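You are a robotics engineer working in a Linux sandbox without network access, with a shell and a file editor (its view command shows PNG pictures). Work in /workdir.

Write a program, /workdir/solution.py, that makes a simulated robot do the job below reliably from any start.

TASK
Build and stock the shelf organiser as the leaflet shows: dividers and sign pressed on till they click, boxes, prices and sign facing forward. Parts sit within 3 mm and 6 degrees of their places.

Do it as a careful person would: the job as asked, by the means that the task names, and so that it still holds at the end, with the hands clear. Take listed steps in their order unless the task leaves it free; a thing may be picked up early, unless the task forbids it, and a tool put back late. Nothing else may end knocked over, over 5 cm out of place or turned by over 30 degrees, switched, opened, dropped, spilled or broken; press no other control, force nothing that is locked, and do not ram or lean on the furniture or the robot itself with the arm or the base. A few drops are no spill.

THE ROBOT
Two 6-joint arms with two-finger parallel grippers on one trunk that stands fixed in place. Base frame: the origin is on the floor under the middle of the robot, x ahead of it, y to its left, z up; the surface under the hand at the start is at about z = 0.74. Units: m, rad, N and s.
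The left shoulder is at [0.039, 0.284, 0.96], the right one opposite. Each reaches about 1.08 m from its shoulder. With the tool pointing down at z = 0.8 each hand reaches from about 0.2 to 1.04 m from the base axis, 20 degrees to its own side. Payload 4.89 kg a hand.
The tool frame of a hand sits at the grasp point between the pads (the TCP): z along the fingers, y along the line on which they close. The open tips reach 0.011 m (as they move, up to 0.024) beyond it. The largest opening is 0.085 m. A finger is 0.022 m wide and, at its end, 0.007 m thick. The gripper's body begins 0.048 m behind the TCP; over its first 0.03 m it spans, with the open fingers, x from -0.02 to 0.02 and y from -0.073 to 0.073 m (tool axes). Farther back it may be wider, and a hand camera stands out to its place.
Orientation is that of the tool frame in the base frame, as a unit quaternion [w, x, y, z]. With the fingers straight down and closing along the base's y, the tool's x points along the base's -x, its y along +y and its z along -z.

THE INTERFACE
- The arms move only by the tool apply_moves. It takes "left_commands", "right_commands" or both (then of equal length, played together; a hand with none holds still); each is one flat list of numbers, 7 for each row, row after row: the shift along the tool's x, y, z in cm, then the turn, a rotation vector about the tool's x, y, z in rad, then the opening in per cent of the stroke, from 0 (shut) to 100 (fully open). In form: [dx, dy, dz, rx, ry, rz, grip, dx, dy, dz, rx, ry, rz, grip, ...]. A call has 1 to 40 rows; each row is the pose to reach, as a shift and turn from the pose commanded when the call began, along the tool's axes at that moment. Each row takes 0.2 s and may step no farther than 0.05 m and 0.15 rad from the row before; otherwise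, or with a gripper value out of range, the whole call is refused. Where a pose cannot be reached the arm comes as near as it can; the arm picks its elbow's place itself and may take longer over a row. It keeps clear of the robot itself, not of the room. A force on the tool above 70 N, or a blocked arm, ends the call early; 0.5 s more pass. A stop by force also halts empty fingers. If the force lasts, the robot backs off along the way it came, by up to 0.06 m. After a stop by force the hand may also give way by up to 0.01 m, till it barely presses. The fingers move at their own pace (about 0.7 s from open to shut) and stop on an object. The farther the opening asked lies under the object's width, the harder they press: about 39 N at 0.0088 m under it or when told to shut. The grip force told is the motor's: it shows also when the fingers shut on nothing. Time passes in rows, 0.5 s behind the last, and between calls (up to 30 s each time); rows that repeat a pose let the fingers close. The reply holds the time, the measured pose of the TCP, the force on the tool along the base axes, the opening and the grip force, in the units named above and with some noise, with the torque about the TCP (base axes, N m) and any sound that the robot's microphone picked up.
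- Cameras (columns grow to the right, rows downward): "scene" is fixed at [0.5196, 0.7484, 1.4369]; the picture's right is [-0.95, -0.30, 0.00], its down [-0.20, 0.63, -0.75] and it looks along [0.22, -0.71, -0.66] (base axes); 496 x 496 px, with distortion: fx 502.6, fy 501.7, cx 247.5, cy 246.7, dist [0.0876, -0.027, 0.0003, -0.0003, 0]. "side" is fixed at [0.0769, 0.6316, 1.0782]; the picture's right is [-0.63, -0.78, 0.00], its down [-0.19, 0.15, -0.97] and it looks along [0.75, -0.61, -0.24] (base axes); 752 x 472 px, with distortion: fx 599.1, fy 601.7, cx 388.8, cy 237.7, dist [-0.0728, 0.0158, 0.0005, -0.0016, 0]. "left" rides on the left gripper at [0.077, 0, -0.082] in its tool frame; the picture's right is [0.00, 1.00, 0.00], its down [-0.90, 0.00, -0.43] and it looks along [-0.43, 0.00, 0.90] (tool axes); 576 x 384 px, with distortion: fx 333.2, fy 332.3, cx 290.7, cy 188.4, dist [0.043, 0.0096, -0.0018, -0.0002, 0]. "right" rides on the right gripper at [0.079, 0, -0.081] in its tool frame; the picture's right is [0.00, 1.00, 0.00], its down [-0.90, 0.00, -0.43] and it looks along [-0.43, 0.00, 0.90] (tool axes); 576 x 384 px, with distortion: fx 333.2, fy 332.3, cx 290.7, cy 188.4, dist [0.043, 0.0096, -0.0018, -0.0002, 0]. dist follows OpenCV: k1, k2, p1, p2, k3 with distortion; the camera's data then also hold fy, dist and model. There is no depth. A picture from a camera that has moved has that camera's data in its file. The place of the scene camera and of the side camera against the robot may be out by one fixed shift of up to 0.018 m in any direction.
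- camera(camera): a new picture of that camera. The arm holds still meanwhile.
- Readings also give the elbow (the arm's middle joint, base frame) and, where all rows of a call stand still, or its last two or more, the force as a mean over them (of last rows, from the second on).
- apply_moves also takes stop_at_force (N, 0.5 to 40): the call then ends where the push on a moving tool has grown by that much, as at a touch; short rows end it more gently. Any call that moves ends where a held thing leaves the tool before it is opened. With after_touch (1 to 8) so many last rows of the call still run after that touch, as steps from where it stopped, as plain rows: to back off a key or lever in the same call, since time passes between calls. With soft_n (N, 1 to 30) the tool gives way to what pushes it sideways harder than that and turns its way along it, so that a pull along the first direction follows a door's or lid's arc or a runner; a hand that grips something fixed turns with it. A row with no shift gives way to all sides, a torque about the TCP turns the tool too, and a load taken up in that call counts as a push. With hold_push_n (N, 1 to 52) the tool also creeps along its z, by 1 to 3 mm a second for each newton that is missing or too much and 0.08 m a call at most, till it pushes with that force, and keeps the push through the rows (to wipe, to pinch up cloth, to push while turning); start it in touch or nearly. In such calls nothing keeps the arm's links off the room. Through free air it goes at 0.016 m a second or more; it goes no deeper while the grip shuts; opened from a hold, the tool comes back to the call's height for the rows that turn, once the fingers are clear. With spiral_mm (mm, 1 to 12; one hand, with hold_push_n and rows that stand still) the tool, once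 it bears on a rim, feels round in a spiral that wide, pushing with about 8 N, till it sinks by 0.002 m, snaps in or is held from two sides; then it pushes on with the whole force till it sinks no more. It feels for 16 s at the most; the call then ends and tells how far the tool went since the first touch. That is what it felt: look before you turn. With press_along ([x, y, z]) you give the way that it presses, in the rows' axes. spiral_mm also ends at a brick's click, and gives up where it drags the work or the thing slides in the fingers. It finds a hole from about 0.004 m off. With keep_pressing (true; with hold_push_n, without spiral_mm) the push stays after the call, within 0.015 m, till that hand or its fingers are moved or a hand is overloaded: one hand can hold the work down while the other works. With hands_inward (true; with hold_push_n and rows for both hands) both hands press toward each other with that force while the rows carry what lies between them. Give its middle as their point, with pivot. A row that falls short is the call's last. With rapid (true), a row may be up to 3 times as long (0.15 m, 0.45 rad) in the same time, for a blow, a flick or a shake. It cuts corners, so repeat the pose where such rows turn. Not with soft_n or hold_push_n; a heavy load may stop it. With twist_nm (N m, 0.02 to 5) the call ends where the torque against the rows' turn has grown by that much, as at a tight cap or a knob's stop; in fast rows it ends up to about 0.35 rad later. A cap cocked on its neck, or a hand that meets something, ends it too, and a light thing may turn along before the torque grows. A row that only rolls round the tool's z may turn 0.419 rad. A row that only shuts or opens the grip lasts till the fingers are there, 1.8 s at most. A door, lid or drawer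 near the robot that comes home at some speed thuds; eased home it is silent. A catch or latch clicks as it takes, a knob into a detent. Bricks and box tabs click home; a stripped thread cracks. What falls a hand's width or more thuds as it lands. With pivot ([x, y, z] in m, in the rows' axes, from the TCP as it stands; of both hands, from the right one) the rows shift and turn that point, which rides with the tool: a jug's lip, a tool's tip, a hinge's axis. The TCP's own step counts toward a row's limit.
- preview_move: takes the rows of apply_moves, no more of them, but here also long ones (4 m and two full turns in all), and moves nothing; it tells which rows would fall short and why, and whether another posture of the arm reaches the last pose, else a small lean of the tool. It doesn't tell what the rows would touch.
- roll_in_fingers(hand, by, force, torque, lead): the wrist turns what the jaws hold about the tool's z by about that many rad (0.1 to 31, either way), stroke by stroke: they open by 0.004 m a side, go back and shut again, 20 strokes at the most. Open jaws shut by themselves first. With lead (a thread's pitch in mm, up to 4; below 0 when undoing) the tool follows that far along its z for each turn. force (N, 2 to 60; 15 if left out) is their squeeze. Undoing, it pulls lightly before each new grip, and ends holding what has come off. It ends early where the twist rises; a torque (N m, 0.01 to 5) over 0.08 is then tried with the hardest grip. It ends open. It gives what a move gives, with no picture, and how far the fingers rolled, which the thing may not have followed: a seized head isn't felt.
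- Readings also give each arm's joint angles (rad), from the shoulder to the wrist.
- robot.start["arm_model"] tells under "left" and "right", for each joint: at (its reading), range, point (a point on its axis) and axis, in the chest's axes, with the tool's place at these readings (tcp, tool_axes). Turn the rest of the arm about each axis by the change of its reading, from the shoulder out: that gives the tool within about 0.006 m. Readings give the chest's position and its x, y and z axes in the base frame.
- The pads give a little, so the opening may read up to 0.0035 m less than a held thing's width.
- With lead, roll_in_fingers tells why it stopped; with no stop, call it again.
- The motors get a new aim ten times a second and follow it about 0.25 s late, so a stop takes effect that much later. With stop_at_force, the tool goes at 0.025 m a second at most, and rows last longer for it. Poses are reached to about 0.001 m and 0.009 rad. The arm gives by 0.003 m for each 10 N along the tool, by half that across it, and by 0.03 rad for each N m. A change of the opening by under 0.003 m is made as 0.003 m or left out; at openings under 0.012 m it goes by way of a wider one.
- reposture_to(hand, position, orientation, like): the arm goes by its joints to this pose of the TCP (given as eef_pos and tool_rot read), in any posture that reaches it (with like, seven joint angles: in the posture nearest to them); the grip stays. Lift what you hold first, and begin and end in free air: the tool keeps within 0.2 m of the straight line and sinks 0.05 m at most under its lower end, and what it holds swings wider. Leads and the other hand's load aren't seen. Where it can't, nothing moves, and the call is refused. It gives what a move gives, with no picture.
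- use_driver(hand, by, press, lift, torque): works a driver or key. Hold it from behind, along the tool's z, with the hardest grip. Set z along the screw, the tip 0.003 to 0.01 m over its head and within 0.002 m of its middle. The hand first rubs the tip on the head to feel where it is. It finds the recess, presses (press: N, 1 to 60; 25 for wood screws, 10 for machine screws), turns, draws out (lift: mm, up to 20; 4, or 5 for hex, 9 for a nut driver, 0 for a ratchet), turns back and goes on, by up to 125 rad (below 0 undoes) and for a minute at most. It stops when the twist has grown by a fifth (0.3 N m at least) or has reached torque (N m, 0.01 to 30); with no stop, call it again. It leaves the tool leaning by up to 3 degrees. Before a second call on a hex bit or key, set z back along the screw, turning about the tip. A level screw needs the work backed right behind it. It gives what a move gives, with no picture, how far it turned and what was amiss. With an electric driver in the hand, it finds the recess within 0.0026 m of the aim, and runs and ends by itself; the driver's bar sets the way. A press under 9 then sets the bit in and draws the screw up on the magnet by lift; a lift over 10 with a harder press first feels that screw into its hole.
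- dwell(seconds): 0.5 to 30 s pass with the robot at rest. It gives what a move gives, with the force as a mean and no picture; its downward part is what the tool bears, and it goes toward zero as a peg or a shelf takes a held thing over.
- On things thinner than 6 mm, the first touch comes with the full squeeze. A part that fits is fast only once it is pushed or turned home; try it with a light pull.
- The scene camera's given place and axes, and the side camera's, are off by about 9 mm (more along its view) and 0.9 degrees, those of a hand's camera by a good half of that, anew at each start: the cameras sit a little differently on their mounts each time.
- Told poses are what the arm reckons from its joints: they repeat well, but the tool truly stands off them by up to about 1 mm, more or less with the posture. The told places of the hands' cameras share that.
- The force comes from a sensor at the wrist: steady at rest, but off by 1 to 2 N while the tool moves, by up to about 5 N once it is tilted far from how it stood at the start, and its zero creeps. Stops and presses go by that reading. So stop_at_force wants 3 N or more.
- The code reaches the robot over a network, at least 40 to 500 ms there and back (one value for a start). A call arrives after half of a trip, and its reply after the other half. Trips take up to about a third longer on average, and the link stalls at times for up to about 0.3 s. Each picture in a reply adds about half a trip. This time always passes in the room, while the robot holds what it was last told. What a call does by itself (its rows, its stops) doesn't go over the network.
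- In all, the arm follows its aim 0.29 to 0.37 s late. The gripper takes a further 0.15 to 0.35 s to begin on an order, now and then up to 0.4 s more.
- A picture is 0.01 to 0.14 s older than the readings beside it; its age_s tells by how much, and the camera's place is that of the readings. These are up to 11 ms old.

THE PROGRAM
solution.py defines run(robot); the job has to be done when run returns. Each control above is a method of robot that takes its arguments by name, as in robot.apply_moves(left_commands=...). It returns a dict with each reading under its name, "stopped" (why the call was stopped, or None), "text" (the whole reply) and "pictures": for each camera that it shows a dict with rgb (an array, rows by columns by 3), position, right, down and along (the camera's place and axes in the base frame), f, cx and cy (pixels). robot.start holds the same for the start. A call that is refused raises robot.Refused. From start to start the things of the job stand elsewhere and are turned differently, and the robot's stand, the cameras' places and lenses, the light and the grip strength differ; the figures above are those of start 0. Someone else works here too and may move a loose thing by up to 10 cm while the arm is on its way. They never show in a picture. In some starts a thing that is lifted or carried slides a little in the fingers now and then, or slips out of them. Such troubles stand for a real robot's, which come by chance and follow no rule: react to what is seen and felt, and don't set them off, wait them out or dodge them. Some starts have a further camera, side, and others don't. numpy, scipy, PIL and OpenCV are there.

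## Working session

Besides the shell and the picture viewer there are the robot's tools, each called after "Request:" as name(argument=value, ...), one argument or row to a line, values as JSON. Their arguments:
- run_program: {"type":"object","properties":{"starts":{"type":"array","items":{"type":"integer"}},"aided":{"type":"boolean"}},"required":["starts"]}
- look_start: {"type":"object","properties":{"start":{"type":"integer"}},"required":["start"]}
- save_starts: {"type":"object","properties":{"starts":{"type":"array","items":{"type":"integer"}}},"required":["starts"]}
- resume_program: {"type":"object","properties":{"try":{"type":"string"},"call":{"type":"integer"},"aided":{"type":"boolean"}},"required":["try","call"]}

Start 0 reads:
t: 0.0
left_eef_pos: [0.5806, 0.2032, 1.0232]
left_tool_rot: [0.001, 0.0, 1.0, 0.0]
left_ft_force: [0.0, 0.0, 0.0]
left_ft_torque: [0.0, 0.0, 0.0]
left_finger_gap: 0.0853
left_grasp_force: 0.0
left_joint angles: [0.154, 0.169, 0.0, 1.695, 1.868, 1.571, 0.155]
left_elbow: [0.1301, 0.4021, 1.379]
right_eef_pos: [0.6429, -0.4018, 1.0828]
right_tool_rot: [0.0, 0.0, 1.0, -0.001]
right_ft_force: [0.0, 0.0, 0.0]
right_ft_torque: [0.0, 0.0, 0.0]
right_finger_gap: 0.0853
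right_grasp_force: 0.1
right_joint angles: [-0.199, 0.188, 0.0, 1.518, 1.705, 1.573, -0.199]
right_elbow: [0.139, -0.4291, 1.378]
chest position: [-0.0001, -0.0, 0.96]
chest axes: [[1.0, -0.0004, 0.0], [0.0004, 1.0, 0.0], [0.0, 0.0, 1.0]]
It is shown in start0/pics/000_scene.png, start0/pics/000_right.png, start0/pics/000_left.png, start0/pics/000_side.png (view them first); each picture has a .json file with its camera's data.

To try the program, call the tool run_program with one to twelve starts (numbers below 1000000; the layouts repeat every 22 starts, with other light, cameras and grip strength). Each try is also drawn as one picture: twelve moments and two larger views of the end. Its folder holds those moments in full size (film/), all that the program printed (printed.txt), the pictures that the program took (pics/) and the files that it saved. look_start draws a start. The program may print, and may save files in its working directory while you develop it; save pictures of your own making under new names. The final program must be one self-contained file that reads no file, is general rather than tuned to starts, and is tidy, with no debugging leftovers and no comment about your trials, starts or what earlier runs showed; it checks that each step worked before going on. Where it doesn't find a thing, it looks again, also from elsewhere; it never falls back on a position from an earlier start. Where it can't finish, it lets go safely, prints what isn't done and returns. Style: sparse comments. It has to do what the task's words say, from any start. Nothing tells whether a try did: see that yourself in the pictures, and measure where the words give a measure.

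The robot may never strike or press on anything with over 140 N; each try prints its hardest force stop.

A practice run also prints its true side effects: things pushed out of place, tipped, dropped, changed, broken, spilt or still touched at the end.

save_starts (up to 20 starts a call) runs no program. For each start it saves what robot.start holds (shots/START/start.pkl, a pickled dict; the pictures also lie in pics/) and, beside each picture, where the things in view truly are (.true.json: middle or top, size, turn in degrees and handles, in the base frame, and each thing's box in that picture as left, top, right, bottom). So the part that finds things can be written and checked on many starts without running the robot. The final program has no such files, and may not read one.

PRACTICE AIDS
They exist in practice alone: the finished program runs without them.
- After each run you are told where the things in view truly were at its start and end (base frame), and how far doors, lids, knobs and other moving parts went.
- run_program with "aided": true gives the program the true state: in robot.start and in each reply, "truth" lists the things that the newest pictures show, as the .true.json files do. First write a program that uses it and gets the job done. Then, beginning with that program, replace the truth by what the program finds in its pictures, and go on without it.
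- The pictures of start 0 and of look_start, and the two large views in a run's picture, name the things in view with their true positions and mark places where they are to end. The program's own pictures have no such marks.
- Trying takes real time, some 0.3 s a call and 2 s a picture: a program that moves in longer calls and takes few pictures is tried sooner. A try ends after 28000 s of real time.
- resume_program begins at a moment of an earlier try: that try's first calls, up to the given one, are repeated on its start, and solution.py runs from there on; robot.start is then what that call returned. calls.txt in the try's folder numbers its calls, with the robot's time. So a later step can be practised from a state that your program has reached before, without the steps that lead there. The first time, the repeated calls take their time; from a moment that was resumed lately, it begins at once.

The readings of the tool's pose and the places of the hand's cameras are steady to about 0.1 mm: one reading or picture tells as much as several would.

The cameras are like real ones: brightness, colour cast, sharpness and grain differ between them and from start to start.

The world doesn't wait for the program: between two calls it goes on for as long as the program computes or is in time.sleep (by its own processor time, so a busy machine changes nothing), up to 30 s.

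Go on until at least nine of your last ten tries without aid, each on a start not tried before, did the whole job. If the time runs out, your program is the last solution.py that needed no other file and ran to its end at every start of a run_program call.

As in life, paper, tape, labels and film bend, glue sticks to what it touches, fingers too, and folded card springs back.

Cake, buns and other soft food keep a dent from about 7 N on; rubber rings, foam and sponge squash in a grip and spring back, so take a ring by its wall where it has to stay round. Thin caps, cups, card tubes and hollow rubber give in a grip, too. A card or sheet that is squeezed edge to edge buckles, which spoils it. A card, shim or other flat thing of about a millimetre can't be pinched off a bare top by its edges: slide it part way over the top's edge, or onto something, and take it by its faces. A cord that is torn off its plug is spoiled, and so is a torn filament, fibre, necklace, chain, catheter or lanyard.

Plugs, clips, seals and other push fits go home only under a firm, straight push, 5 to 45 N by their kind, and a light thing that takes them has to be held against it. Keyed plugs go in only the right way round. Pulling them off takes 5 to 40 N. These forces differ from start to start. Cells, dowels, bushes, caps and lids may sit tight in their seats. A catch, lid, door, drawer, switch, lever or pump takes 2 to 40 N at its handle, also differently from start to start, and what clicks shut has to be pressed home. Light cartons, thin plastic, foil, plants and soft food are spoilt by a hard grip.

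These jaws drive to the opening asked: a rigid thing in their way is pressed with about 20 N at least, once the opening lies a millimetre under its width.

```bash
cd /workdir; ls -laR . | head -50; cat start0/pics/*.json; nproc; free -g; python3 -c "import cv2, scipy, numpy, sys; print(cv2.__version__, scipy.__version__, numpy.__version__, sys.version)"; pip list 2>/dev/null
```

```text
.:
total 16
drwxr-xr-x  4 agent agent 4096 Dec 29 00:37 .
drwxr-xr-x 22 root  root  4096 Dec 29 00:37 ..
drwxr-xr-x  2 agent agent 4096 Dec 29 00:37 pics
drwxr-xr-x  3 agent agent 4096 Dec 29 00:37 start0

./pics:
total 8
drwxr-xr-x 2 agent agent 4096 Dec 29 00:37 .
drwxr-xr-x 4 agent agent 4096 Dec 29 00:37 ..

./start0:
total 12
drwxr-xr-x 3 agent agent 4096 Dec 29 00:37 .
drwxr-xr-x 4 agent agent 4096 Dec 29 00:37 ..
drwxr-xr-x 2 agent agent 4096 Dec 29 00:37 pics

./start0/pics:
total 1356
drwxr-xr-x 2 agent agent   4096 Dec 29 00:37 .
drwxr-xr-x 3 agent agent   4096 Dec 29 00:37 ..
-rw-r--r-- 1 agent agent    274 Jan  1  1970 000_left.json
-rw-r--r-- 1 agent agent 286952 Jan  1  1970 000_left.png
-rw-r--r-- 1 agent agent    273 Jan  1  1970 000_right.json
-rw-r--r-- 1 agent agent 278257 Jan  1  1970 000_right.png
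-rw-r--r-- 1 agent agent    277 Jan  1  1970 000_scene.json
-rw-r--r-- 1 agent agent 383332 Jan  1  1970 000_scene.png
-rw-r--r-- 1 agent agent    278 Jan  1  1970 000_side.json
-rw-r--r-- 1 agent agent 406496 Jan  1  1970 000_side.png
{"position": [0.5036, 0.203, 1.1048], "right": [-0.0002, 1.0, -0.0015], "down": [0.9022, 0.0008, 0.4314], "along": [0.4314, -0.0012, -0.9022], "f": 333.2, "cx": 290.7, "cy": 188.4, "fy": 332.3, "dist": [0.043, 0.0096, -0.0018, -0.0002, 0], "model": "radial", "age_s": 0.043}{"position": [0.5646, -0.4014, 1.1642], "right": [0.0008, 1.0, -0.0018], "down": [0.903, 0.0002, 0.4296], "along": [0.4296, -0.0021, -0.903], "f": 333.2, "cx": 290.7, "cy": 188.4, "fy": 332.3, "dist": [0.043, 0.0096, -0.0018, -0.0002, 0], "model": "radial", "age_s": 0.042}{"position": [0.5196, 0.7484, 1.4369], "right": [-0.9538, -0.3006, 0.0], "down": [-0.1998, 0.6339, -0.7472], "along": [0.2246, -0.7126, -0.6646], "f": 502.6, "cx": 247.5, "cy": 246.7, "fy": 501.7, "dist": [0.0876, -0.027, 0.0003, -0.0003, 0], "model": "radial", "age_s": 0.067}{"position": [0.0769, 0.6316, 1.0782], "right": [-0.6287, -0.7777, 0.0], "down": [-0.1901, 0.1537, -0.9697], "along": [0.7541, -0.6096, -0.2444], "f": 599.1, "cx": 388.8, "cy": 237.7, "fy": 601.7, "dist": [-0.0728, 0.0158, 0.0005, -0.0016, 0], "model": "radial", "age_s": 0.078}2
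               total        used        free      shared  buff/cache   available
Mem:               3           0           3           0           0           3
Swap:              0           0           0
4.12.0 1.16.1 2.3.5 3.13.15 (main, Aug  5 2026, 12:25:43) [GCC 15.3.0]
```

View /workdir/start0/pics/000_scene.png

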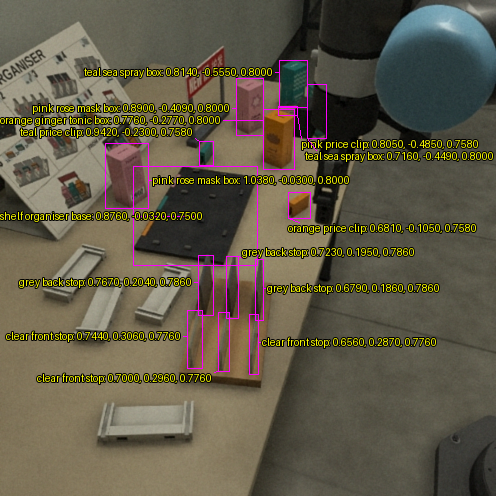

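View /workdir/start0/pics/000_right.png

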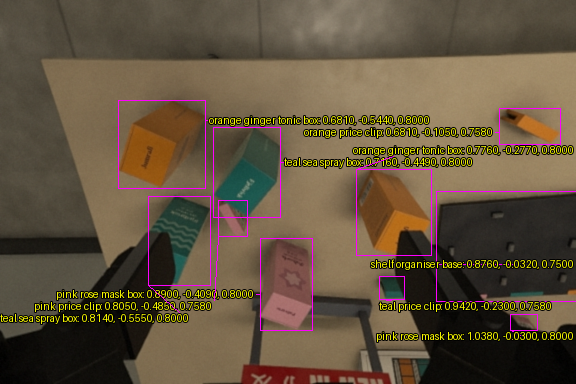

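View /workdir/start0/pics/000_left.png

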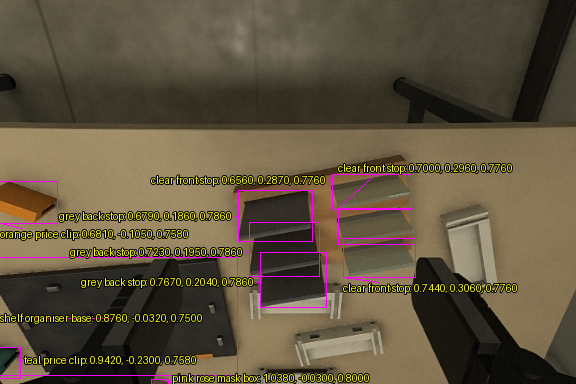

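View /workdir/start0/pics/000_side.png

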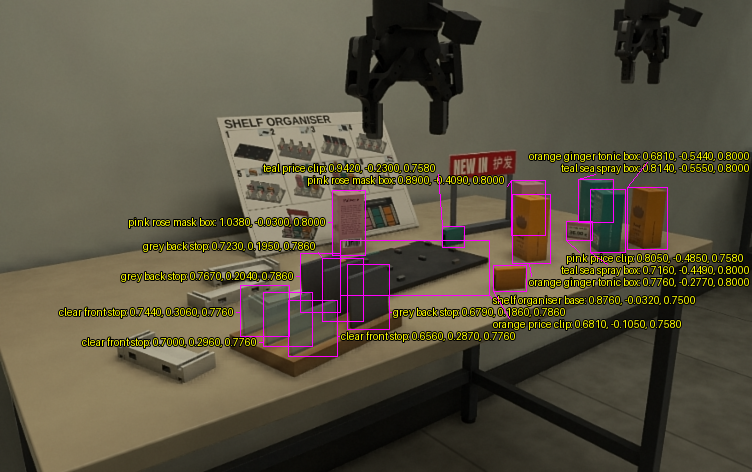

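Request:
save_starts(
  starts=[0,1,2,3,4,5,6,7,8,9,10,11,12,13,14,15,16,17,18,19],
)

```text
shots/0: start.pkl, pics/000_scene.true.json, pics/000_right.true.json, pics/000_left.true.json, pics/000_side.true.json
shots/1: start.pkl, pics/000_scene.true.json, pics/000_right.true.json, pics/000_left.true.json, pics/000_side.true.json
shots/2: start.pkl, pics/000_scene.true.json, pics/000_right.true.json, pics/000_left.true.json, pics/000_side.true.json
shots/3: start.pkl, pics/000_scene.true.json, pics/000_right.true.json, pics/000_left.true.json, pics/000_side.true.json
shots/4: start.pkl, pics/000_scene.true.json, pics/000_right.true.json, pics/000_left.true.json, pics/000_side.true.json
shots/5: start.pkl, pics/000_scene.true.json, pics/000_right.true.json, pics/000_left.true.json, pics/000_side.true.json
shots/6: start.pkl, pics/000_scene.true.json, pics/000_right.true.json, pics/000_left.true.json, pics/000_side.true.json
shots/7: start.pkl, pics/000_scene.true.json, pics/000_right.true.json, pics/000_left.true.json, pics/000_side.true.json
shots/8: start.pkl, pics/000_scene.true.json, pics/000_right.true.json, pics/000_left.true.json, pics/000_side.true.json
shots/9: start.pkl, pics/000_scene.true.json, pics/000_right.true.json, pics/000_left.true.json, pics/000_side.true.json
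shots/10: start.pkl, pics/000_scene.true.json, pics/000_right.true.json, pics/000_left.true.json, pics/000_side.true.json
shots/11: start.pkl, pics/000_scene.true.json, pics/000_right.true.json, pics/000_left.true.json, pics/000_side.true.json
shots/12: start.pkl, pics/000_scene.true.json, pics/000_right.true.json, pics/000_left.true.json, pics/000_side.true.json
shots/13: start.pkl, pics/000_scene.true.json, pics/000_right.true.json, pics/000_left.true.json, pics/000_side.true.json
shots/14: start.pkl, pics/000_scene.true.json, pics/000_right.true.json, pics/000_left.true.json, pics/000_side.true.json
shots/15: start.pkl, pics/000_scene.true.json, pics/000_right.true.json, pics/000_left.true.json, pics/000_side.true.json
shots/16: start.pkl, pics/000_scene.true.json, pics/000_right.true.json, pics/000_left.true.json, pics/000_side.true.json
shots/17: start.pkl, pics/000_scene.true.json, pics/000_right.true.json, pics/000_left.true.json, pics/000_side.true.json
shots/18: start.pkl, pics/000_scene.true.json, pics/000_right.true.json, pics/000_left.true.json, pics/000_side.true.json
shots/19: start.pkl, pics/000_scene.true.json, pics/000_right.true.json, pics/000_left.true.json, pics/000_side.true.json
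```

```bash
cd /workdir; ls shots/0 shots/0/pics; for c in scene right left side; do echo == $c; cat shots/0/pics/000_$c.true.json; echo; done; python3 -c "
import pickle
d=pickle.load(open('shots/0/start.pkl','rb'))
for k,v in d.items():
    if k!='pictures': print(k, v)
for k,v in d['pictures'].items(): print(k, {a:(b if a!='rgb' else b.shape) for a,b in v.items()})
"
```

```text
shots/0:
pics
start.pkl

shots/0/pics:
000_left.json
000_left.png
000_left.true.json
000_right.json
000_right.png
000_right.true.json
000_scene.json
000_scene.png
000_scene.true.json
000_side.json
000_side.png
000_side.true.json
== scene
{"time_s": 0.0, "things": [{"name": "shelf organiser base", "centre": [0.876, -0.032, 0.75], "size": [0.29, 0.18, 0.02], "yaw": 95.0, "tilt": 0, "foot_top_z": [0.74, 0.76], "box": [133, 166, 257, 265]}, {"name": "clear front stop", "centre": [0.656, 0.287, 0.776], "size": [0.074, 0.005, 0.064], "yaw": -78.0, "tilt": 0, "foot_top_z": [0.744, 0.808], "box": [249, 314, 258, 374]}, {"name": "clear front stop", "centre": [0.7, 0.296, 0.776], "size": [0.074, 0.005, 0.064], "yaw": -78.0, "tilt": 0, "foot_top_z": [0.744, 0.808], "box": [218, 312, 229, 371]}, {"name": "clear front stop", "centre": [0.744, 0.306, 0.776], "size": [0.074, 0.005, 0.064], "yaw": -78.0, "tilt": 0, "foot_top_z": [0.744, 0.808], "box": [187, 310, 202, 368]}, {"name": "grey back stop", "centre": [0.679, 0.186, 0.786], "size": [0.074, 0.005, 0.085], "yaw": -78.0, "tilt": 3, "foot_top_z": [0.744, 0.829], "box": [255, 259, 263, 320]}, {"name": "grey back stop", "centre": [0.723, 0.195, 0.786], "size": [0.074, 0.005, 0.085], "yaw": -78.0, "tilt": 3, "foot_top_z": [0.744, 0.829], "box": [226, 256, 238, 318]}, {"name": "grey back stop", "centre": [0.767, 0.204, 0.786], "size": [0.074, 0.005, 0.085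], "yaw": -78.0, "tilt": 3, "foot_top_z": [0.744, 0.829], "box": [198, 255, 213, 315]}, {"name": "pink rose mask box", "centre": [1.038, -0.03, 0.8], "size": [0.054, 0.044, 0.12], "yaw": 73.0, "tilt": 0, "foot_top_z": [0.74, 0.86], "box": [105, 143, 148, 208]}, {"name": "pink rose mask box", "centre": [0.89, -0.409, 0.8], "size": [0.054, 0.044, 0.12], "yaw": -115.0, "tilt": 0, "foot_top_z": [0.74, 0.86], "box": [236, 78, 263, 135]}, {"name": "pink price clip", "centre": [0.805, -0.485, 0.758], "size": [0.052, 0.014, 0.036], "yaw": -157.0, "tilt": 0, "foot_top_z": [0.74, 0.776], "box": [278, 106, 297, 115]}, {"name": "teal sea spray box", "centre": [0.814, -0.555, 0.8], "size": [0.054, 0.044, 0.12], "yaw": -115.0, "tilt": 0, "foot_top_z": [0.74, 0.86], "box": [279, 60, 307, 107]}, {"name": "teal sea spray box", "centre": [0.716, -0.449, 0.8], "size": [0.054, 0.044, 0.12], "yaw": -38.0, "tilt": 0, "foot_top_z": [0.74, 0.86], "box": [307, 84, 326, 138]}, {"name": "teal price clip", "centre": [0.942, -0.23, 0.758], "size": [0.052, 0.014, 0.036], "yaw": 91.0, "tilt": 0, "foot_top_z": [0.74, 0.776], "box": [199, 141, 213, 165]}, {"name": "orange ginger tonic box", "centre": [0.681, -0.544, 0.8], "size": [0.054, 0.044, 0.12], "yaw": 153.0, "tilt": 0, "foot_top_z": [0.74, 0.86]}, {"name": "orange ginger tonic box", "centre": [0.776, -0.277, 0.8], "size": [0.054, 0.044, 0.12], "yaw": 161.0, "tilt": 0, "foot_top_z": [0.74, 0.86], "box": [263, 109, 294, 169]}, {"name": "orange price clip", "centre": [0.681, -0.105, 0.758], "size": [0.052, 0.014, 0.036], "yaw": 64.0, "tilt": 0, "foot_top_z": [0.74, 0.776], "box": [288, 192, 310, 218]}]}
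== right
{"time_s": 0.0, "things": [{"name": "shelf organiser base", "centre": [0.876, -0.032, 0.75], "size": [0.29, 0.18, 0.02], "yaw": 95.0, "tilt": 0, "foot_top_z": [0.74, 0.76], "box": [436, 191, 595, 301]}, {"name": "clear front stop", "centre": [0.656, 0.287, 0.776], "size": [0.074, 0.005, 0.064], "yaw": -78.0, "tilt": 0, "foot_top_z": [0.744, 0.808]}, {"name": "clear front stop", "centre": [0.7, 0.296, 0.776], "size": [0.074, 0.005, 0.064], "yaw": -78.0, "tilt": 0, "foot_top_z": [0.744, 0.808]}, {"name": "clear front stop", "centre": [0.744, 0.306, 0.776], "size": [0.074, 0.005, 0.064], "yaw": -78.0, "tilt": 0, "foot_top_z": [0.744, 0.808]}, {"name": "grey back stop", "centre": [0.679, 0.186, 0.786], "size": [0.074, 0.005, 0.085], "yaw": -78.0, "tilt": 3, "foot_top_z": [0.744, 0.829]}, {"name": "grey back stop", "centre": [0.723, 0.195, 0.786], "size": [0.074, 0.005, 0.085], "yaw": -78.0, "tilt": 3, "foot_top_z": [0.744, 0.829]}, {"name": "grey back stop", "centre": [0.767, 0.204, 0.786], "size": [0.074, 0.005, 0.085], "yaw": -78.0, "tilt": 3, "foot_top_z": [0.744, 0.829]}, {"name": "pink rose mask box", "centre": [1.038, -0.03, 0.8], "size": [0.054, 0.044, 0.12], "yaw": 73.0, "tilt": 0, "foot_top_z": [0.74, 0.86], "box": [510, 314, 537, 330]}, {"name": "pink rose mask box", "centre": [0.89, -0.409, 0.8], "size": [0.054, 0.044, 0.12], "yaw": -115.0, "tilt": 0, "foot_top_z": [0.74, 0.86], "box": [260, 238, 312, 330]}, {"name": "pink price clip", "centre": [0.805, -0.485, 0.758], "size": [0.052, 0.014, 0.036], "yaw": -157.0, "tilt": 0, "foot_top_z": [0.74, 0.776], "box": [218, 200, 247, 236]}, {"name": "teal sea spray box", "centre": [0.814, -0.555, 0.8], "size": [0.054, 0.044, 0.12], "yaw": -115.0, "tilt": 0, "foot_top_z": [0.74, 0.86], "box": [148, 196, 210, 285]},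 {"name": "teal sea spray box", "centre": [0.716, -0.449, 0.8], "size": [0.054, 0.044, 0.12], "yaw": -38.0, "tilt": 0, "foot_top_z": [0.74, 0.86], "box": [213, 127, 280, 217]}, {"name": "teal price clip", "centre": [0.942, -0.23, 0.758], "size": [0.052, 0.014, 0.036], "yaw": 91.0, "tilt": 0, "foot_top_z": [0.74, 0.776], "box": [379, 276, 404, 299]}, {"name": "orange ginger tonic box", "centre": [0.681, -0.544, 0.8], "size": [0.054, 0.044, 0.12], "yaw": 153.0, "tilt": 0, "foot_top_z": [0.74, 0.86], "box": [118, 100, 205, 188]}, {"name": "orange ginger tonic box", "centre": [0.776, -0.277, 0.8], "size": [0.054, 0.044, 0.12], "yaw": 161.0, "tilt": 0, "foot_top_z": [0.74, 0.86], "box": [356, 169, 431, 255]}, {"name": "orange price clip", "centre": [0.681, -0.105, 0.758], "size": [0.052, 0.014, 0.036], "yaw": 64.0, "tilt": 0, "foot_top_z": [0.74, 0.776], "box": [499, 108, 560, 144]}]}
== left
{"time_s": 0.0, "things": [{"name": "shelf organiser base", "centre": [0.876, -0.032, 0.75], "size": [0.29, 0.18, 0.02], "yaw": 95.0, "tilt": 0, "foot_top_z": [0.74, 0.76], "box": [-12, 257, 237, 375]}, {"name": "clear front stop", "centre": [0.656, 0.287, 0.776], "size": [0.074, 0.005, 0.064], "yaw": -78.0, "tilt": 0, "foot_top_z": [0.744, 0.808], "box": [332, 174, 411, 209]}, {"name": "clear front stop", "centre": [0.7, 0.296, 0.776], "size": [0.074, 0.005, 0.064], "yaw": -78.0, "tilt": 0, "foot_top_z": [0.744, 0.808], "box": [338, 208, 413, 244]}, {"name": "clear front stop", "centre": [0.744, 0.306, 0.776], "size": [0.074, 0.005, 0.064], "yaw": -78.0, "tilt": 0, "foot_top_z": [0.744, 0.808], "box": [343, 238, 415, 277]}, {"name": "grey back stop", "centre": [0.679, 0.186, 0.786], "size": [0.074, 0.005, 0.085], "yaw": -78.0, "tilt": 3, "foot_top_z": [0.744, 0.829], "box": [238, 190, 312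, 241]}, {"name": "grey back stop", "centre": [0.723, 0.195, 0.786], "size": [0.074, 0.005, 0.085], "yaw": -78.0, "tilt": 3, "foot_top_z": [0.744, 0.829], "box": [249, 222, 319, 276]}, {"name": "grey back stop", "centre": [0.767, 0.204, 0.786], "size": [0.074, 0.005, 0.085], "yaw": -78.0, "tilt": 3, "foot_top_z": [0.744, 0.829], "box": [260, 252, 326, 307]}, {"name": "pink rose mask box", "centre": [1.038, -0.03, 0.8], "size": [0.054, 0.044, 0.12], "yaw": 73.0, "tilt": 0, "foot_top_z": [0.74, 0.86], "box": [151, 379, 168, 386]}, {"name": "pink rose mask box", "centre": [0.89, -0.409, 0.8], "size": [0.054, 0.044, 0.12], "yaw": -115.0, "tilt": 0, "foot_top_z": [0.74, 0.86]}, {"name": "pink price clip", "centre": [0.805, -0.485, 0.758], "size": [0.052, 0.014, 0.036], "yaw": -157.0, "tilt": 0, "foot_top_z": [0.74, 0.776]}, {"name": "teal sea spray box", "centre": [0.814, -0.555, 0.8], "size": [0.054, 0.044, 0.12], "yaw": -115.0, "tilt": 0, "foot_top_z": [0.74, 0.86]}, {"name": "teal sea spray box", "centre": [0.716, -0.449, 0.8], "size": [0.054, 0.044, 0.12], "yaw": -38.0, "tilt": 0, "foot_top_z": [0.74, 0.86]}, {"name": "teal price clip", "centre": [0.942, -0.23, 0.758], "size": [0.052, 0.014, 0.036], "yaw": 91.0, "tilt": 0, "foot_top_z": [0.74, 0.776], "box": [-17, 347, 20, 378]}, {"name": "orange ginger tonic box", "centre": [0.681, -0.544, 0.8], "size": [0.054, 0.044, 0.12], "yaw": 153.0, "tilt": 0, "foot_top_z": [0.74, 0.86]}, {"name": "orange ginger tonic box", "centre": [0.776, -0.277, 0.8], "size": [0.054, 0.044, 0.12], "yaw": 161.0, "tilt": 0, "foot_top_z": [0.74, 0.86]}, {"name": "orange price clip", "centre": [0.681, -0.105, 0.758], "size": [0.052, 0.014, 0.036], "yaw": 64.0, "tilt": 0, "foot_top_z": [0.74, 0.776], "box": [-12, 181, 57, 223]}]}
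== side
{"time_s": 0.0, "things": [{"name": "shelf organiser base", "centre": [0.876, -0.032, 0.75], "size": [0.29, 0.18, 0.02], "yaw": 95.0, "tilt": 0, "foot_top_z": [0.74, 0.76], "box": [340, 240, 489, 295]}, {"name": "clear front stop", "centre": [0.656, 0.287, 0.776], "size": [0.074, 0.005, 0.064], "yaw": -78.0, "tilt": 0, "foot_top_z": [0.744, 0.808], "box": [288, 300, 337, 356]}, {"name": "clear front stop", "centre": [0.7, 0.296, 0.776], "size": [0.074, 0.005, 0.064], "yaw": -78.0, "tilt": 0, "foot_top_z": [0.744, 0.808], "box": [263, 292, 312, 346]}, {"name": "clear front stop", "centre": [0.744, 0.306, 0.776], "size": [0.074, 0.005, 0.064], "yaw": -78.0, "tilt": 0, "foot_top_z": [0.744, 0.808], "box": [240, 285, 289, 336]}, {"name": "grey back stop", "centre": [0.679, 0.186, 0.786], "size": [0.074, 0.005, 0.085], "yaw": -78.0, "tilt": 3, "foot_top_z": [0.744, 0.829], "box": [347, 264, 389, 329]}, {"name": "grey back stop", "centre": [0.723, 0.195, 0.786], "size": [0.074, 0.005, 0.085], "yaw": -78.0, "tilt": 3, "foot_top_z": [0.744, 0.829], "box": [322, 258, 363, 321]}, {"name": "grey back stop", "centre": [0.767, 0.204, 0.786], "size": [0.074, 0.005, 0.085], "yaw": -78.0, "tilt": 3, "foot_top_z": [0.744, 0.829], "box": [300, 253, 340, 312]}, {"name": "pink rose mask box", "centre": [1.038, -0.03, 0.8], "size": [0.054, 0.044, 0.12], "yaw": 73.0, "tilt": 0, "foot_top_z": [0.74, 0.86], "box": [332, 190, 365, 255]}, {"name": "pink rose mask box", "centre": [0.89, -0.409, 0.8], "size": [0.054, 0.044, 0.12], "yaw": -115.0, "tilt": 0, "foot_top_z": [0.74, 0.86], "box": [511, 180, 545, 235]}, {"name": "pink price clip", "centre": [0.805, -0.485, 0.758], "size": [0.052, 0.014, 0.036], "yaw": -157.0, "tilt": 0, "foot_top_z": [0.74, 0.776], "box": [566, 221, 592, 240]}, {"name":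 "teal sea spray box", "centre": [0.814, -0.555, 0.8], "size": [0.054, 0.044, 0.12], "yaw": -115.0, "tilt": 0, "foot_top_z": [0.74, 0.86], "box": [578, 179, 613, 222]}, {"name": "teal sea spray box", "centre": [0.716, -0.449, 0.8], "size": [0.054, 0.044, 0.12], "yaw": -38.0, "tilt": 0, "foot_top_z": [0.74, 0.86], "box": [590, 189, 625, 252]}, {"name": "teal price clip", "centre": [0.942, -0.23, 0.758], "size": [0.052, 0.014, 0.036], "yaw": 91.0, "tilt": 0, "foot_top_z": [0.74, 0.776], "box": [442, 226, 464, 247]}, {"name": "orange ginger tonic box", "centre": [0.681, -0.544, 0.8], "size": [0.054, 0.044, 0.12], "yaw": 153.0, "tilt": 0, "foot_top_z": [0.74, 0.86], "box": [627, 187, 667, 249]}, {"name": "orange ginger tonic box", "centre": [0.776, -0.277, 0.8], "size": [0.054, 0.044, 0.12], "yaw": 161.0, "tilt": 0, "foot_top_z": [0.74, 0.86], "box": [512, 194, 550, 263]}, {"name": "orange price clip", "centre": [0.681, -0.105, 0.758], "size": [0.052, 0.014, 0.036], "yaw": 64.0, "tilt": 0, "foot_top_z": [0.74, 0.776], "box": [493, 265, 526, 291]}]}
stopped None
text t: 0.0
left_eef_pos: [0.5806, 0.2032, 1.0232]
left_tool_rot: [0.001, 0.0, 1.0, 0.0]
left_ft_force: [0.0, 0.0, 0.0]
left_ft_torque: [0.0, 0.0, 0.0]
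left_finger_gap: 0.0853
left_grasp_force: 0.0
left_joint angles: [0.154, 0.169, 0.0, 1.695, 1.868, 1.571, 0.155]
left_elbow: [0.1301, 0.4021, 1.379]
right_eef_pos: [0.6429, -0.4018, 1.0828]
right_tool_rot: [0.0, 0.0, 1.0, -0.001]
right_ft_force: [0.0, 0.0, 0.0]
right_ft_torque: [0.0, 0.0, 0.0]
right_finger_gap: 0.0853
right_grasp_force: 0.1
right_joint angles: [-0.199, 0.188, 0.0, 1.518, 1.705, 1.573, -0.199]
right_elbow: [0.139, -0.4291, 1.378]
chest position: [-0.0001, -0.0, 0.96]
chest axes: [[1.0, -0.0004, 0.0], [0.0004, 1.0, 0.0], [0.0, 0.0, 1.0]]
t 0.0
left_eef_pos [0.5806, 0.2032, 1.0232]
left_tool_rot [0.001, 0.0, 1.0, 0.0]
left_ft_force [0.0, 0.0, 0.0]
left_ft_torque [0.0, 0.0, 0.0]
left_finger_gap 0.0853
left_grasp_force 0.0
left_joint angles [0.154, 0.169, 0.0, 1.695, 1.868, 1.571, 0.155]
left_elbow [0.1301, 0.4021, 1.379]
right_eef_pos [0.6429, -0.4018, 1.0828]
right_tool_rot [0.0, 0.0, 1.0, -0.001]
right_ft_force [0.0, 0.0, 0.0]
right_ft_torque [0.0, 0.0, 0.0]
right_finger_gap 0.0853
right_grasp_force 0.1
right_joint angles [-0.199, 0.188, 0.0, 1.518, 1.705, 1.573, -0.199]
right_elbow [0.139, -0.4291, 1.378]
chest position [-0.0001, -0.0, 0.96]
chest axes [[1.0, -0.0004, 0.0], [0.0004, 1.0, 0.0], [0.0, 0.0, 1.0]]
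arm_model {'left': {'at': [0.15394, 0.17017, 0.0, 1.69524, 1.8668, 1.57027, 0.15446], 'range': [[-2.96706, 2.96706], [-1.65806, 1.95477], [0.0, 0.0], [0.03491, 2.86234], [-1.15192, 4.76475], [-2.96706, 2.96706], [-3.05433, 3.05433]], 'point': [[0.06, 0.42, 0.0], [0.0388, 0.2836, 0.0], [0.0388, 0.2836, 0.0], [0.13, 0.402, 0.4189], [0.5007, 0.3445, 0.3051], [0.4813, 0.219, 0.3051], [0.5802, 0.2036, 0.2052]], 'axis': [[0.0, 0.0, -1.0], [0.1533, 0.9882, 0.0], [0.0, 0.0, 0.0], [0.1533, 0.9882, 0.0], [-0.1533, -0.9882, 0.0], [0.9882, -0.1533, 0.0015], [-0.0014, 0.0008, 1.0]], 'slides': [False, False, False, False, False, False, False], 'tcp': [0.5804, 0.2035, 0.0632], 'tool_axes': [[-1.0, -0.0006, -0.0014], [-0.0006, 1.0, -0.0008], [0.0014, -0.0008, -1.0]]}, 'right': {'at': [-0.19932, 0.1878, 0.0, 1.51791, 1.70588, 1.57219, -0.19914], 'range': [[-2.96706, 2.96706], [-1.65806, 1.95477], [0.0, 0.0], [0.03491, 2.86234], [-1.15192, 4.76475], [-2.96706, 2.96706], [-3.05433, 3.05433]], 'point': [[0.06, -0.42, 0.0], [0.0873, -0.2847, 0.0], [0.0873, -0.2847, 0.0], [0.1391, -0.4288, 0.4175], [0.5199, -0.5058, 0.3648], [0.545, -0.3813, 0.3648], [0.643, -0.4012, 0.2648]], 'axis': [[0.0, 0.0, 1.0], [0.198, 0.9802, 0.0], [0.0, 0.0, 0.0], [0.198, 0.9802, 0.0], [-0.198, -0.9802, 0.0], [-0.9802, 0.198, -0.0002], [-0.0001, -0.0013, -1.0]], 'slides': [False, False, False, False, False, False, False], 'tcp': [0.643, -0.4014, 0.1228], 'tool_axes': [[-1.0, 0.0002, 0.0001], [0.0002, 1.0, -0.0013], [-0.0001, -0.0013, -1.0]]}}
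scene {'position': array([0.5196, 0.7484, 1.4369]), 'right': array([-0.9538, -0.3006,  0.    ]), 'down': array([-0.1998,  0.6339, -0.7472]), 'along': array([ 0.2246, -0.7126, -0.6646]), 'f': 502.6, 'cx': 247.5, 'cy': 246.7, 'fy': 501.7, 'dist': array([ 0.0876, -0.027 ,  0.0003, -0.0003,  0.    ]), 'model': 'radial', 'age_s': 0.067, 'rgb': (496, 496, 3)}
right {'position': array([ 0.5646, -0.4014,  1.1642]), 'right': array([ 8.0e-04,  1.0e+00, -1.8e-03]), 'down': array([9.030e-01, 2.000e-04, 4.296e-01]), 'along': array([ 0.4296, -0.0021, -0.903 ]), 'f': 333.2, 'cx': 290.7, 'cy': 188.4, 'fy': 332.3, 'dist': array([ 0.043 ,  0.0096, -0.0018, -0.0002,  0.    ]), 'model': 'radial', 'age_s': 0.042, 'rgb': (384, 576, 3)}
left {'position': array([0.5036, 0.203 , 1.1048]), 'right': array([-2.0e-04,  1.0e+00, -1.5e-03]), 'down': array([9.022e-01, 8.000e-04, 4.314e-01]), 'along': array([ 0.4314, -0.0012, -0.9022]), 'f': 333.2, 'cx': 290.7, 'cy': 188.4, 'fy': 332.3, 'dist': array([ 0.043 ,  0.0096, -0.0018, -0.0002,  0.    ]), 'model': 'radial', 'age_s': 0.043, 'rgb': (384, 576, 3)}
side {'position': array([0.0769, 0.6316, 1.0782]), 'right': array([-0.6287, -0.7777,  0.    ]), 'down': array([-0.1901,  0.1537, -0.9697]), 'along': array([ 0.7541, -0.6096, -0.2444]), 'f': 599.1, 'cx': 388.8, 'cy': 237.7, 'fy': 601.7, 'dist': array([-0.0728,  0.0158,  0.0005, -0.0016,  0.    ]), 'model': 'radial', 'age_s': 0.078, 'rgb': (472, 752, 3)}
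```

Request:
save_starts(
  starts=[20,21,22,23,24,25,26,27,28,29,30,31,32,33,34,35,36,37,38,39],
)

```text
shots/20: start.pkl, pics/000_scene.true.json, pics/000_right.true.json, pics/000_left.true.json, pics/000_side.true.json
shots/21: start.pkl, pics/000_scene.true.json, pics/000_right.true.json, pics/000_left.true.json, pics/000_side.true.json
shots/22: start.pkl, pics/000_scene.true.json, pics/000_right.true.json, pics/000_left.true.json, pics/000_side.true.json
shots/23: start.pkl, pics/000_scene.true.json, pics/000_right.true.json, pics/000_left.true.json, pics/000_side.true.json
shots/24: start.pkl, pics/000_scene.true.json, pics/000_right.true.json, pics/000_left.true.json, pics/000_side.true.json
shots/25: start.pkl, pics/000_scene.true.json, pics/000_right.true.json, pics/000_left.true.json, pics/000_side.true.json
shots/26: start.pkl, pics/000_scene.true.json, pics/000_right.true.json, pics/000_left.true.json, pics/000_side.true.json
shots/27: start.pkl, pics/000_scene.true.json, pics/000_right.true.json, pics/000_left.true.json, pics/000_side.true.json
shots/28: start.pkl, pics/000_scene.true.json, pics/000_right.true.json, pics/000_left.true.json, pics/000_side.true.json
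shots/29: start.pkl, pics/000_scene.true.json, pics/000_right.true.json, pics/000_left.true.json, pics/000_side.true.json
shots/30: start.pkl, pics/000_scene.true.json, pics/000_right.true.json, pics/000_left.true.json, pics/000_side.true.json
shots/31: start.pkl, pics/000_scene.true.json, pics/000_right.true.json, pics/000_left.true.json, pics/000_side.true.json
shots/32: start.pkl, pics/000_scene.true.json, pics/000_right.true.json, pics/000_left.true.json, pics/000_side.true.json
shots/33: start.pkl, pics/000_scene.true.json, pics/000_right.true.json, pics/000_left.true.json, pics/000_side.true.json
shots/34: start.pkl, pics/000_scene.true.json, pics/000_right.true.json, pics/000_left.true.json, pics/000_side.true.json
shots/35: start.pkl, pics/000_scene.true.json, pics/000_right.true.json, pics/000_left.true.json, pics/000_side.true.json
shots/36: start.pkl, pics/000_scene.true.json, pics/000_right.true.json, pics/000_left.true.json, pics/000_side.true.json
shots/37: start.pkl, pics/000_scene.true.json, pics/000_right.true.json, pics/000_left.true.json, pics/000_side.true.json
shots/38: start.pkl, pics/000_scene.true.json, pics/000_right.true.json, pics/000_left.true.json, pics/000_side.true.json
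shots/39: start.pkl, pics/000_scene.true.json, pics/000_right.true.json, pics/000_left.true.json, pics/000_side.true.json
```

```bash
cd /workdir; mkdir -p tmp; cat > mont.py <<'E'
import cv2, numpy as np, sys
def mont(ims, cols, out, scale=1.0):
    ims=[cv2.resize(i,None,fx=scale,fy=scale,interpolation=cv2.INTER_CUBIC if scale>1 else cv2.INTER_AREA) if scale!=1 else i for i in ims]
    h=max(i.shape[0] for i in ims); w=max(i.shape[1] for i in ims)
    rows=(len(ims)+cols-1)//cols
    M=np.zeros((rows*h,cols*w,3),np.uint8)
    for k,i in enumerate(ims):
        r,c=divmod(k,cols); M[r*h:r*h+i.shape[0],c*w:c*w+i.shape[1]]=i
    cv2.imwrite(out,M)
if __name__=='__main__':
    out=sys.argv[1]; cols=int(sys.argv[2]); sc=float(sys.argv[3])
    ims=[]
    for f in sys.argv[4:]:
        i=cv2.imread(f); 
        cv2.putText(i,f[-28:],(2,12),0,0.4,(0,255,255),1); ims.append(i)
    mont(ims,cols,out,sc)
E
python3 mont.py tmp/a.png 4 1 $(for i in 0 1 2 3 4 5 6 7 8 9 10 11; do echo shots/$i/pics/000_scene.png; done)
python3 mont.py tmp/b.png 4 1 $(for i in 12 13 14 15 16 17 18 19 20 21 22 23; do echo shots/$i/pics/000_scene.png; done)
python3 - <<'E'
import json
for s in range(24):
    t=json.load(open(f'/workdir/shots/{s}/pics/000_scene.true.json'))['things']
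    print(s, len(t))
    print('   ', '; '.join(f"{x['name'].replace(' ','_')[:14]} {x['centre'][0]:.2f},{x['centre'][1]:.2f},{x['yaw']:.0f}" for x in t if 'stop' not in x['name']), '| stops', [(x['name'][0],x['centre'][:2],x['yaw']) for x in t if 'stop' in x['name']][::3])
    if s>3: break
E
```

```text
0 16
    shelf_organise 0.88,-0.03,95; pink_rose_mask 1.04,-0.03,73; pink_rose_mask 0.89,-0.41,-115; pink_price_cli 0.81,-0.48,-157; teal_sea_spray 0.81,-0.56,-115; teal_sea_spray 0.72,-0.45,-38; teal_price_cli 0.94,-0.23,91; orange_ginger_ 0.68,-0.54,153; orange_ginger_ 0.78,-0.28,161; orange_price_c 0.68,-0.10,64 | stops [('c', [0.656, 0.287], -78.0), ('g', [0.679, 0.186], -78.0)]
1 16
    shelf_organise 0.76,0.11,-14; pink_rose_mask 0.97,0.01,104; pink_rose_mask 0.89,-0.47,-106; pink_price_cli 0.66,-0.38,39; teal_sea_spray 1.06,-0.17,-52; teal_sea_spray 0.79,-0.41,10; teal_price_cli 0.73,-0.18,170; orange_ginger_ 0.73,-0.26,-97; orange_ginger_ 0.81,-0.11,-66; orange_price_c 0.62,-0.24,94 | stops [('c', [0.661, 0.452], -99.0), ('g', [0.647, 0.349], -99.0)]
2 16
    shelf_organise 0.84,0.07,-90; pink_rose_mask 0.83,-0.25,9; pink_rose_mask 0.73,-0.34,112; pink_price_cli 0.74,-0.26,8; teal_sea_spray 0.91,-0.41,121; teal_sea_spray 0.80,-0.39,6; teal_price_cli 0.67,0.13,59; orange_ginger_ 0.88,-0.16,-177; orange_ginger_ 0.66,-0.03,-133; orange_price_c 0.72,-0.16,-4 | stops [('c', [0.701, 0.425], -89.0), ('g', [0.703, 0.321], -89.0)]
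3 16
    shelf_organise 0.84,0.10,-90; pink_rose_mask 0.78,-0.10,91; pink_rose_mask 0.66,-0.20,35; pink_price_cli 1.02,-0.34,-105; teal_sea_spray 0.91,-0.22,159; teal_sea_spray 0.76,-0.37,-38; teal_price_cli 0.66,0.01,-93; orange_ginger_ 0.82,-0.23,126; orange_ginger_ 0.68,-0.07,57; orange_price_c 0.76,-0.46,104 | stops [('c', [0.685, 0.436], -78.0), ('g', [0.709, 0.335], -78.0)]
4 16
    shelf_organise 0.90,0.04,-115; pink_rose_mask 0.69,-0.03,179; pink_rose_mask 0.71,-0.49,9; pink_price_cli 0.69,-0.27,-39; teal_sea_spray 0.76,-0.37,17; teal_sea_spray 0.66,0.09,95; teal_price_cli 0.94,-0.41,-138; orange_ginger_ 0.70,-0.19,-85; orange_ginger_ 0.82,-0.24,-135; orange_price_c 0.70,-0.11,-53 | stops [('c', [0.695, 0.408], -98.0), ('g', [0.683, 0.305], -98.0)]
```

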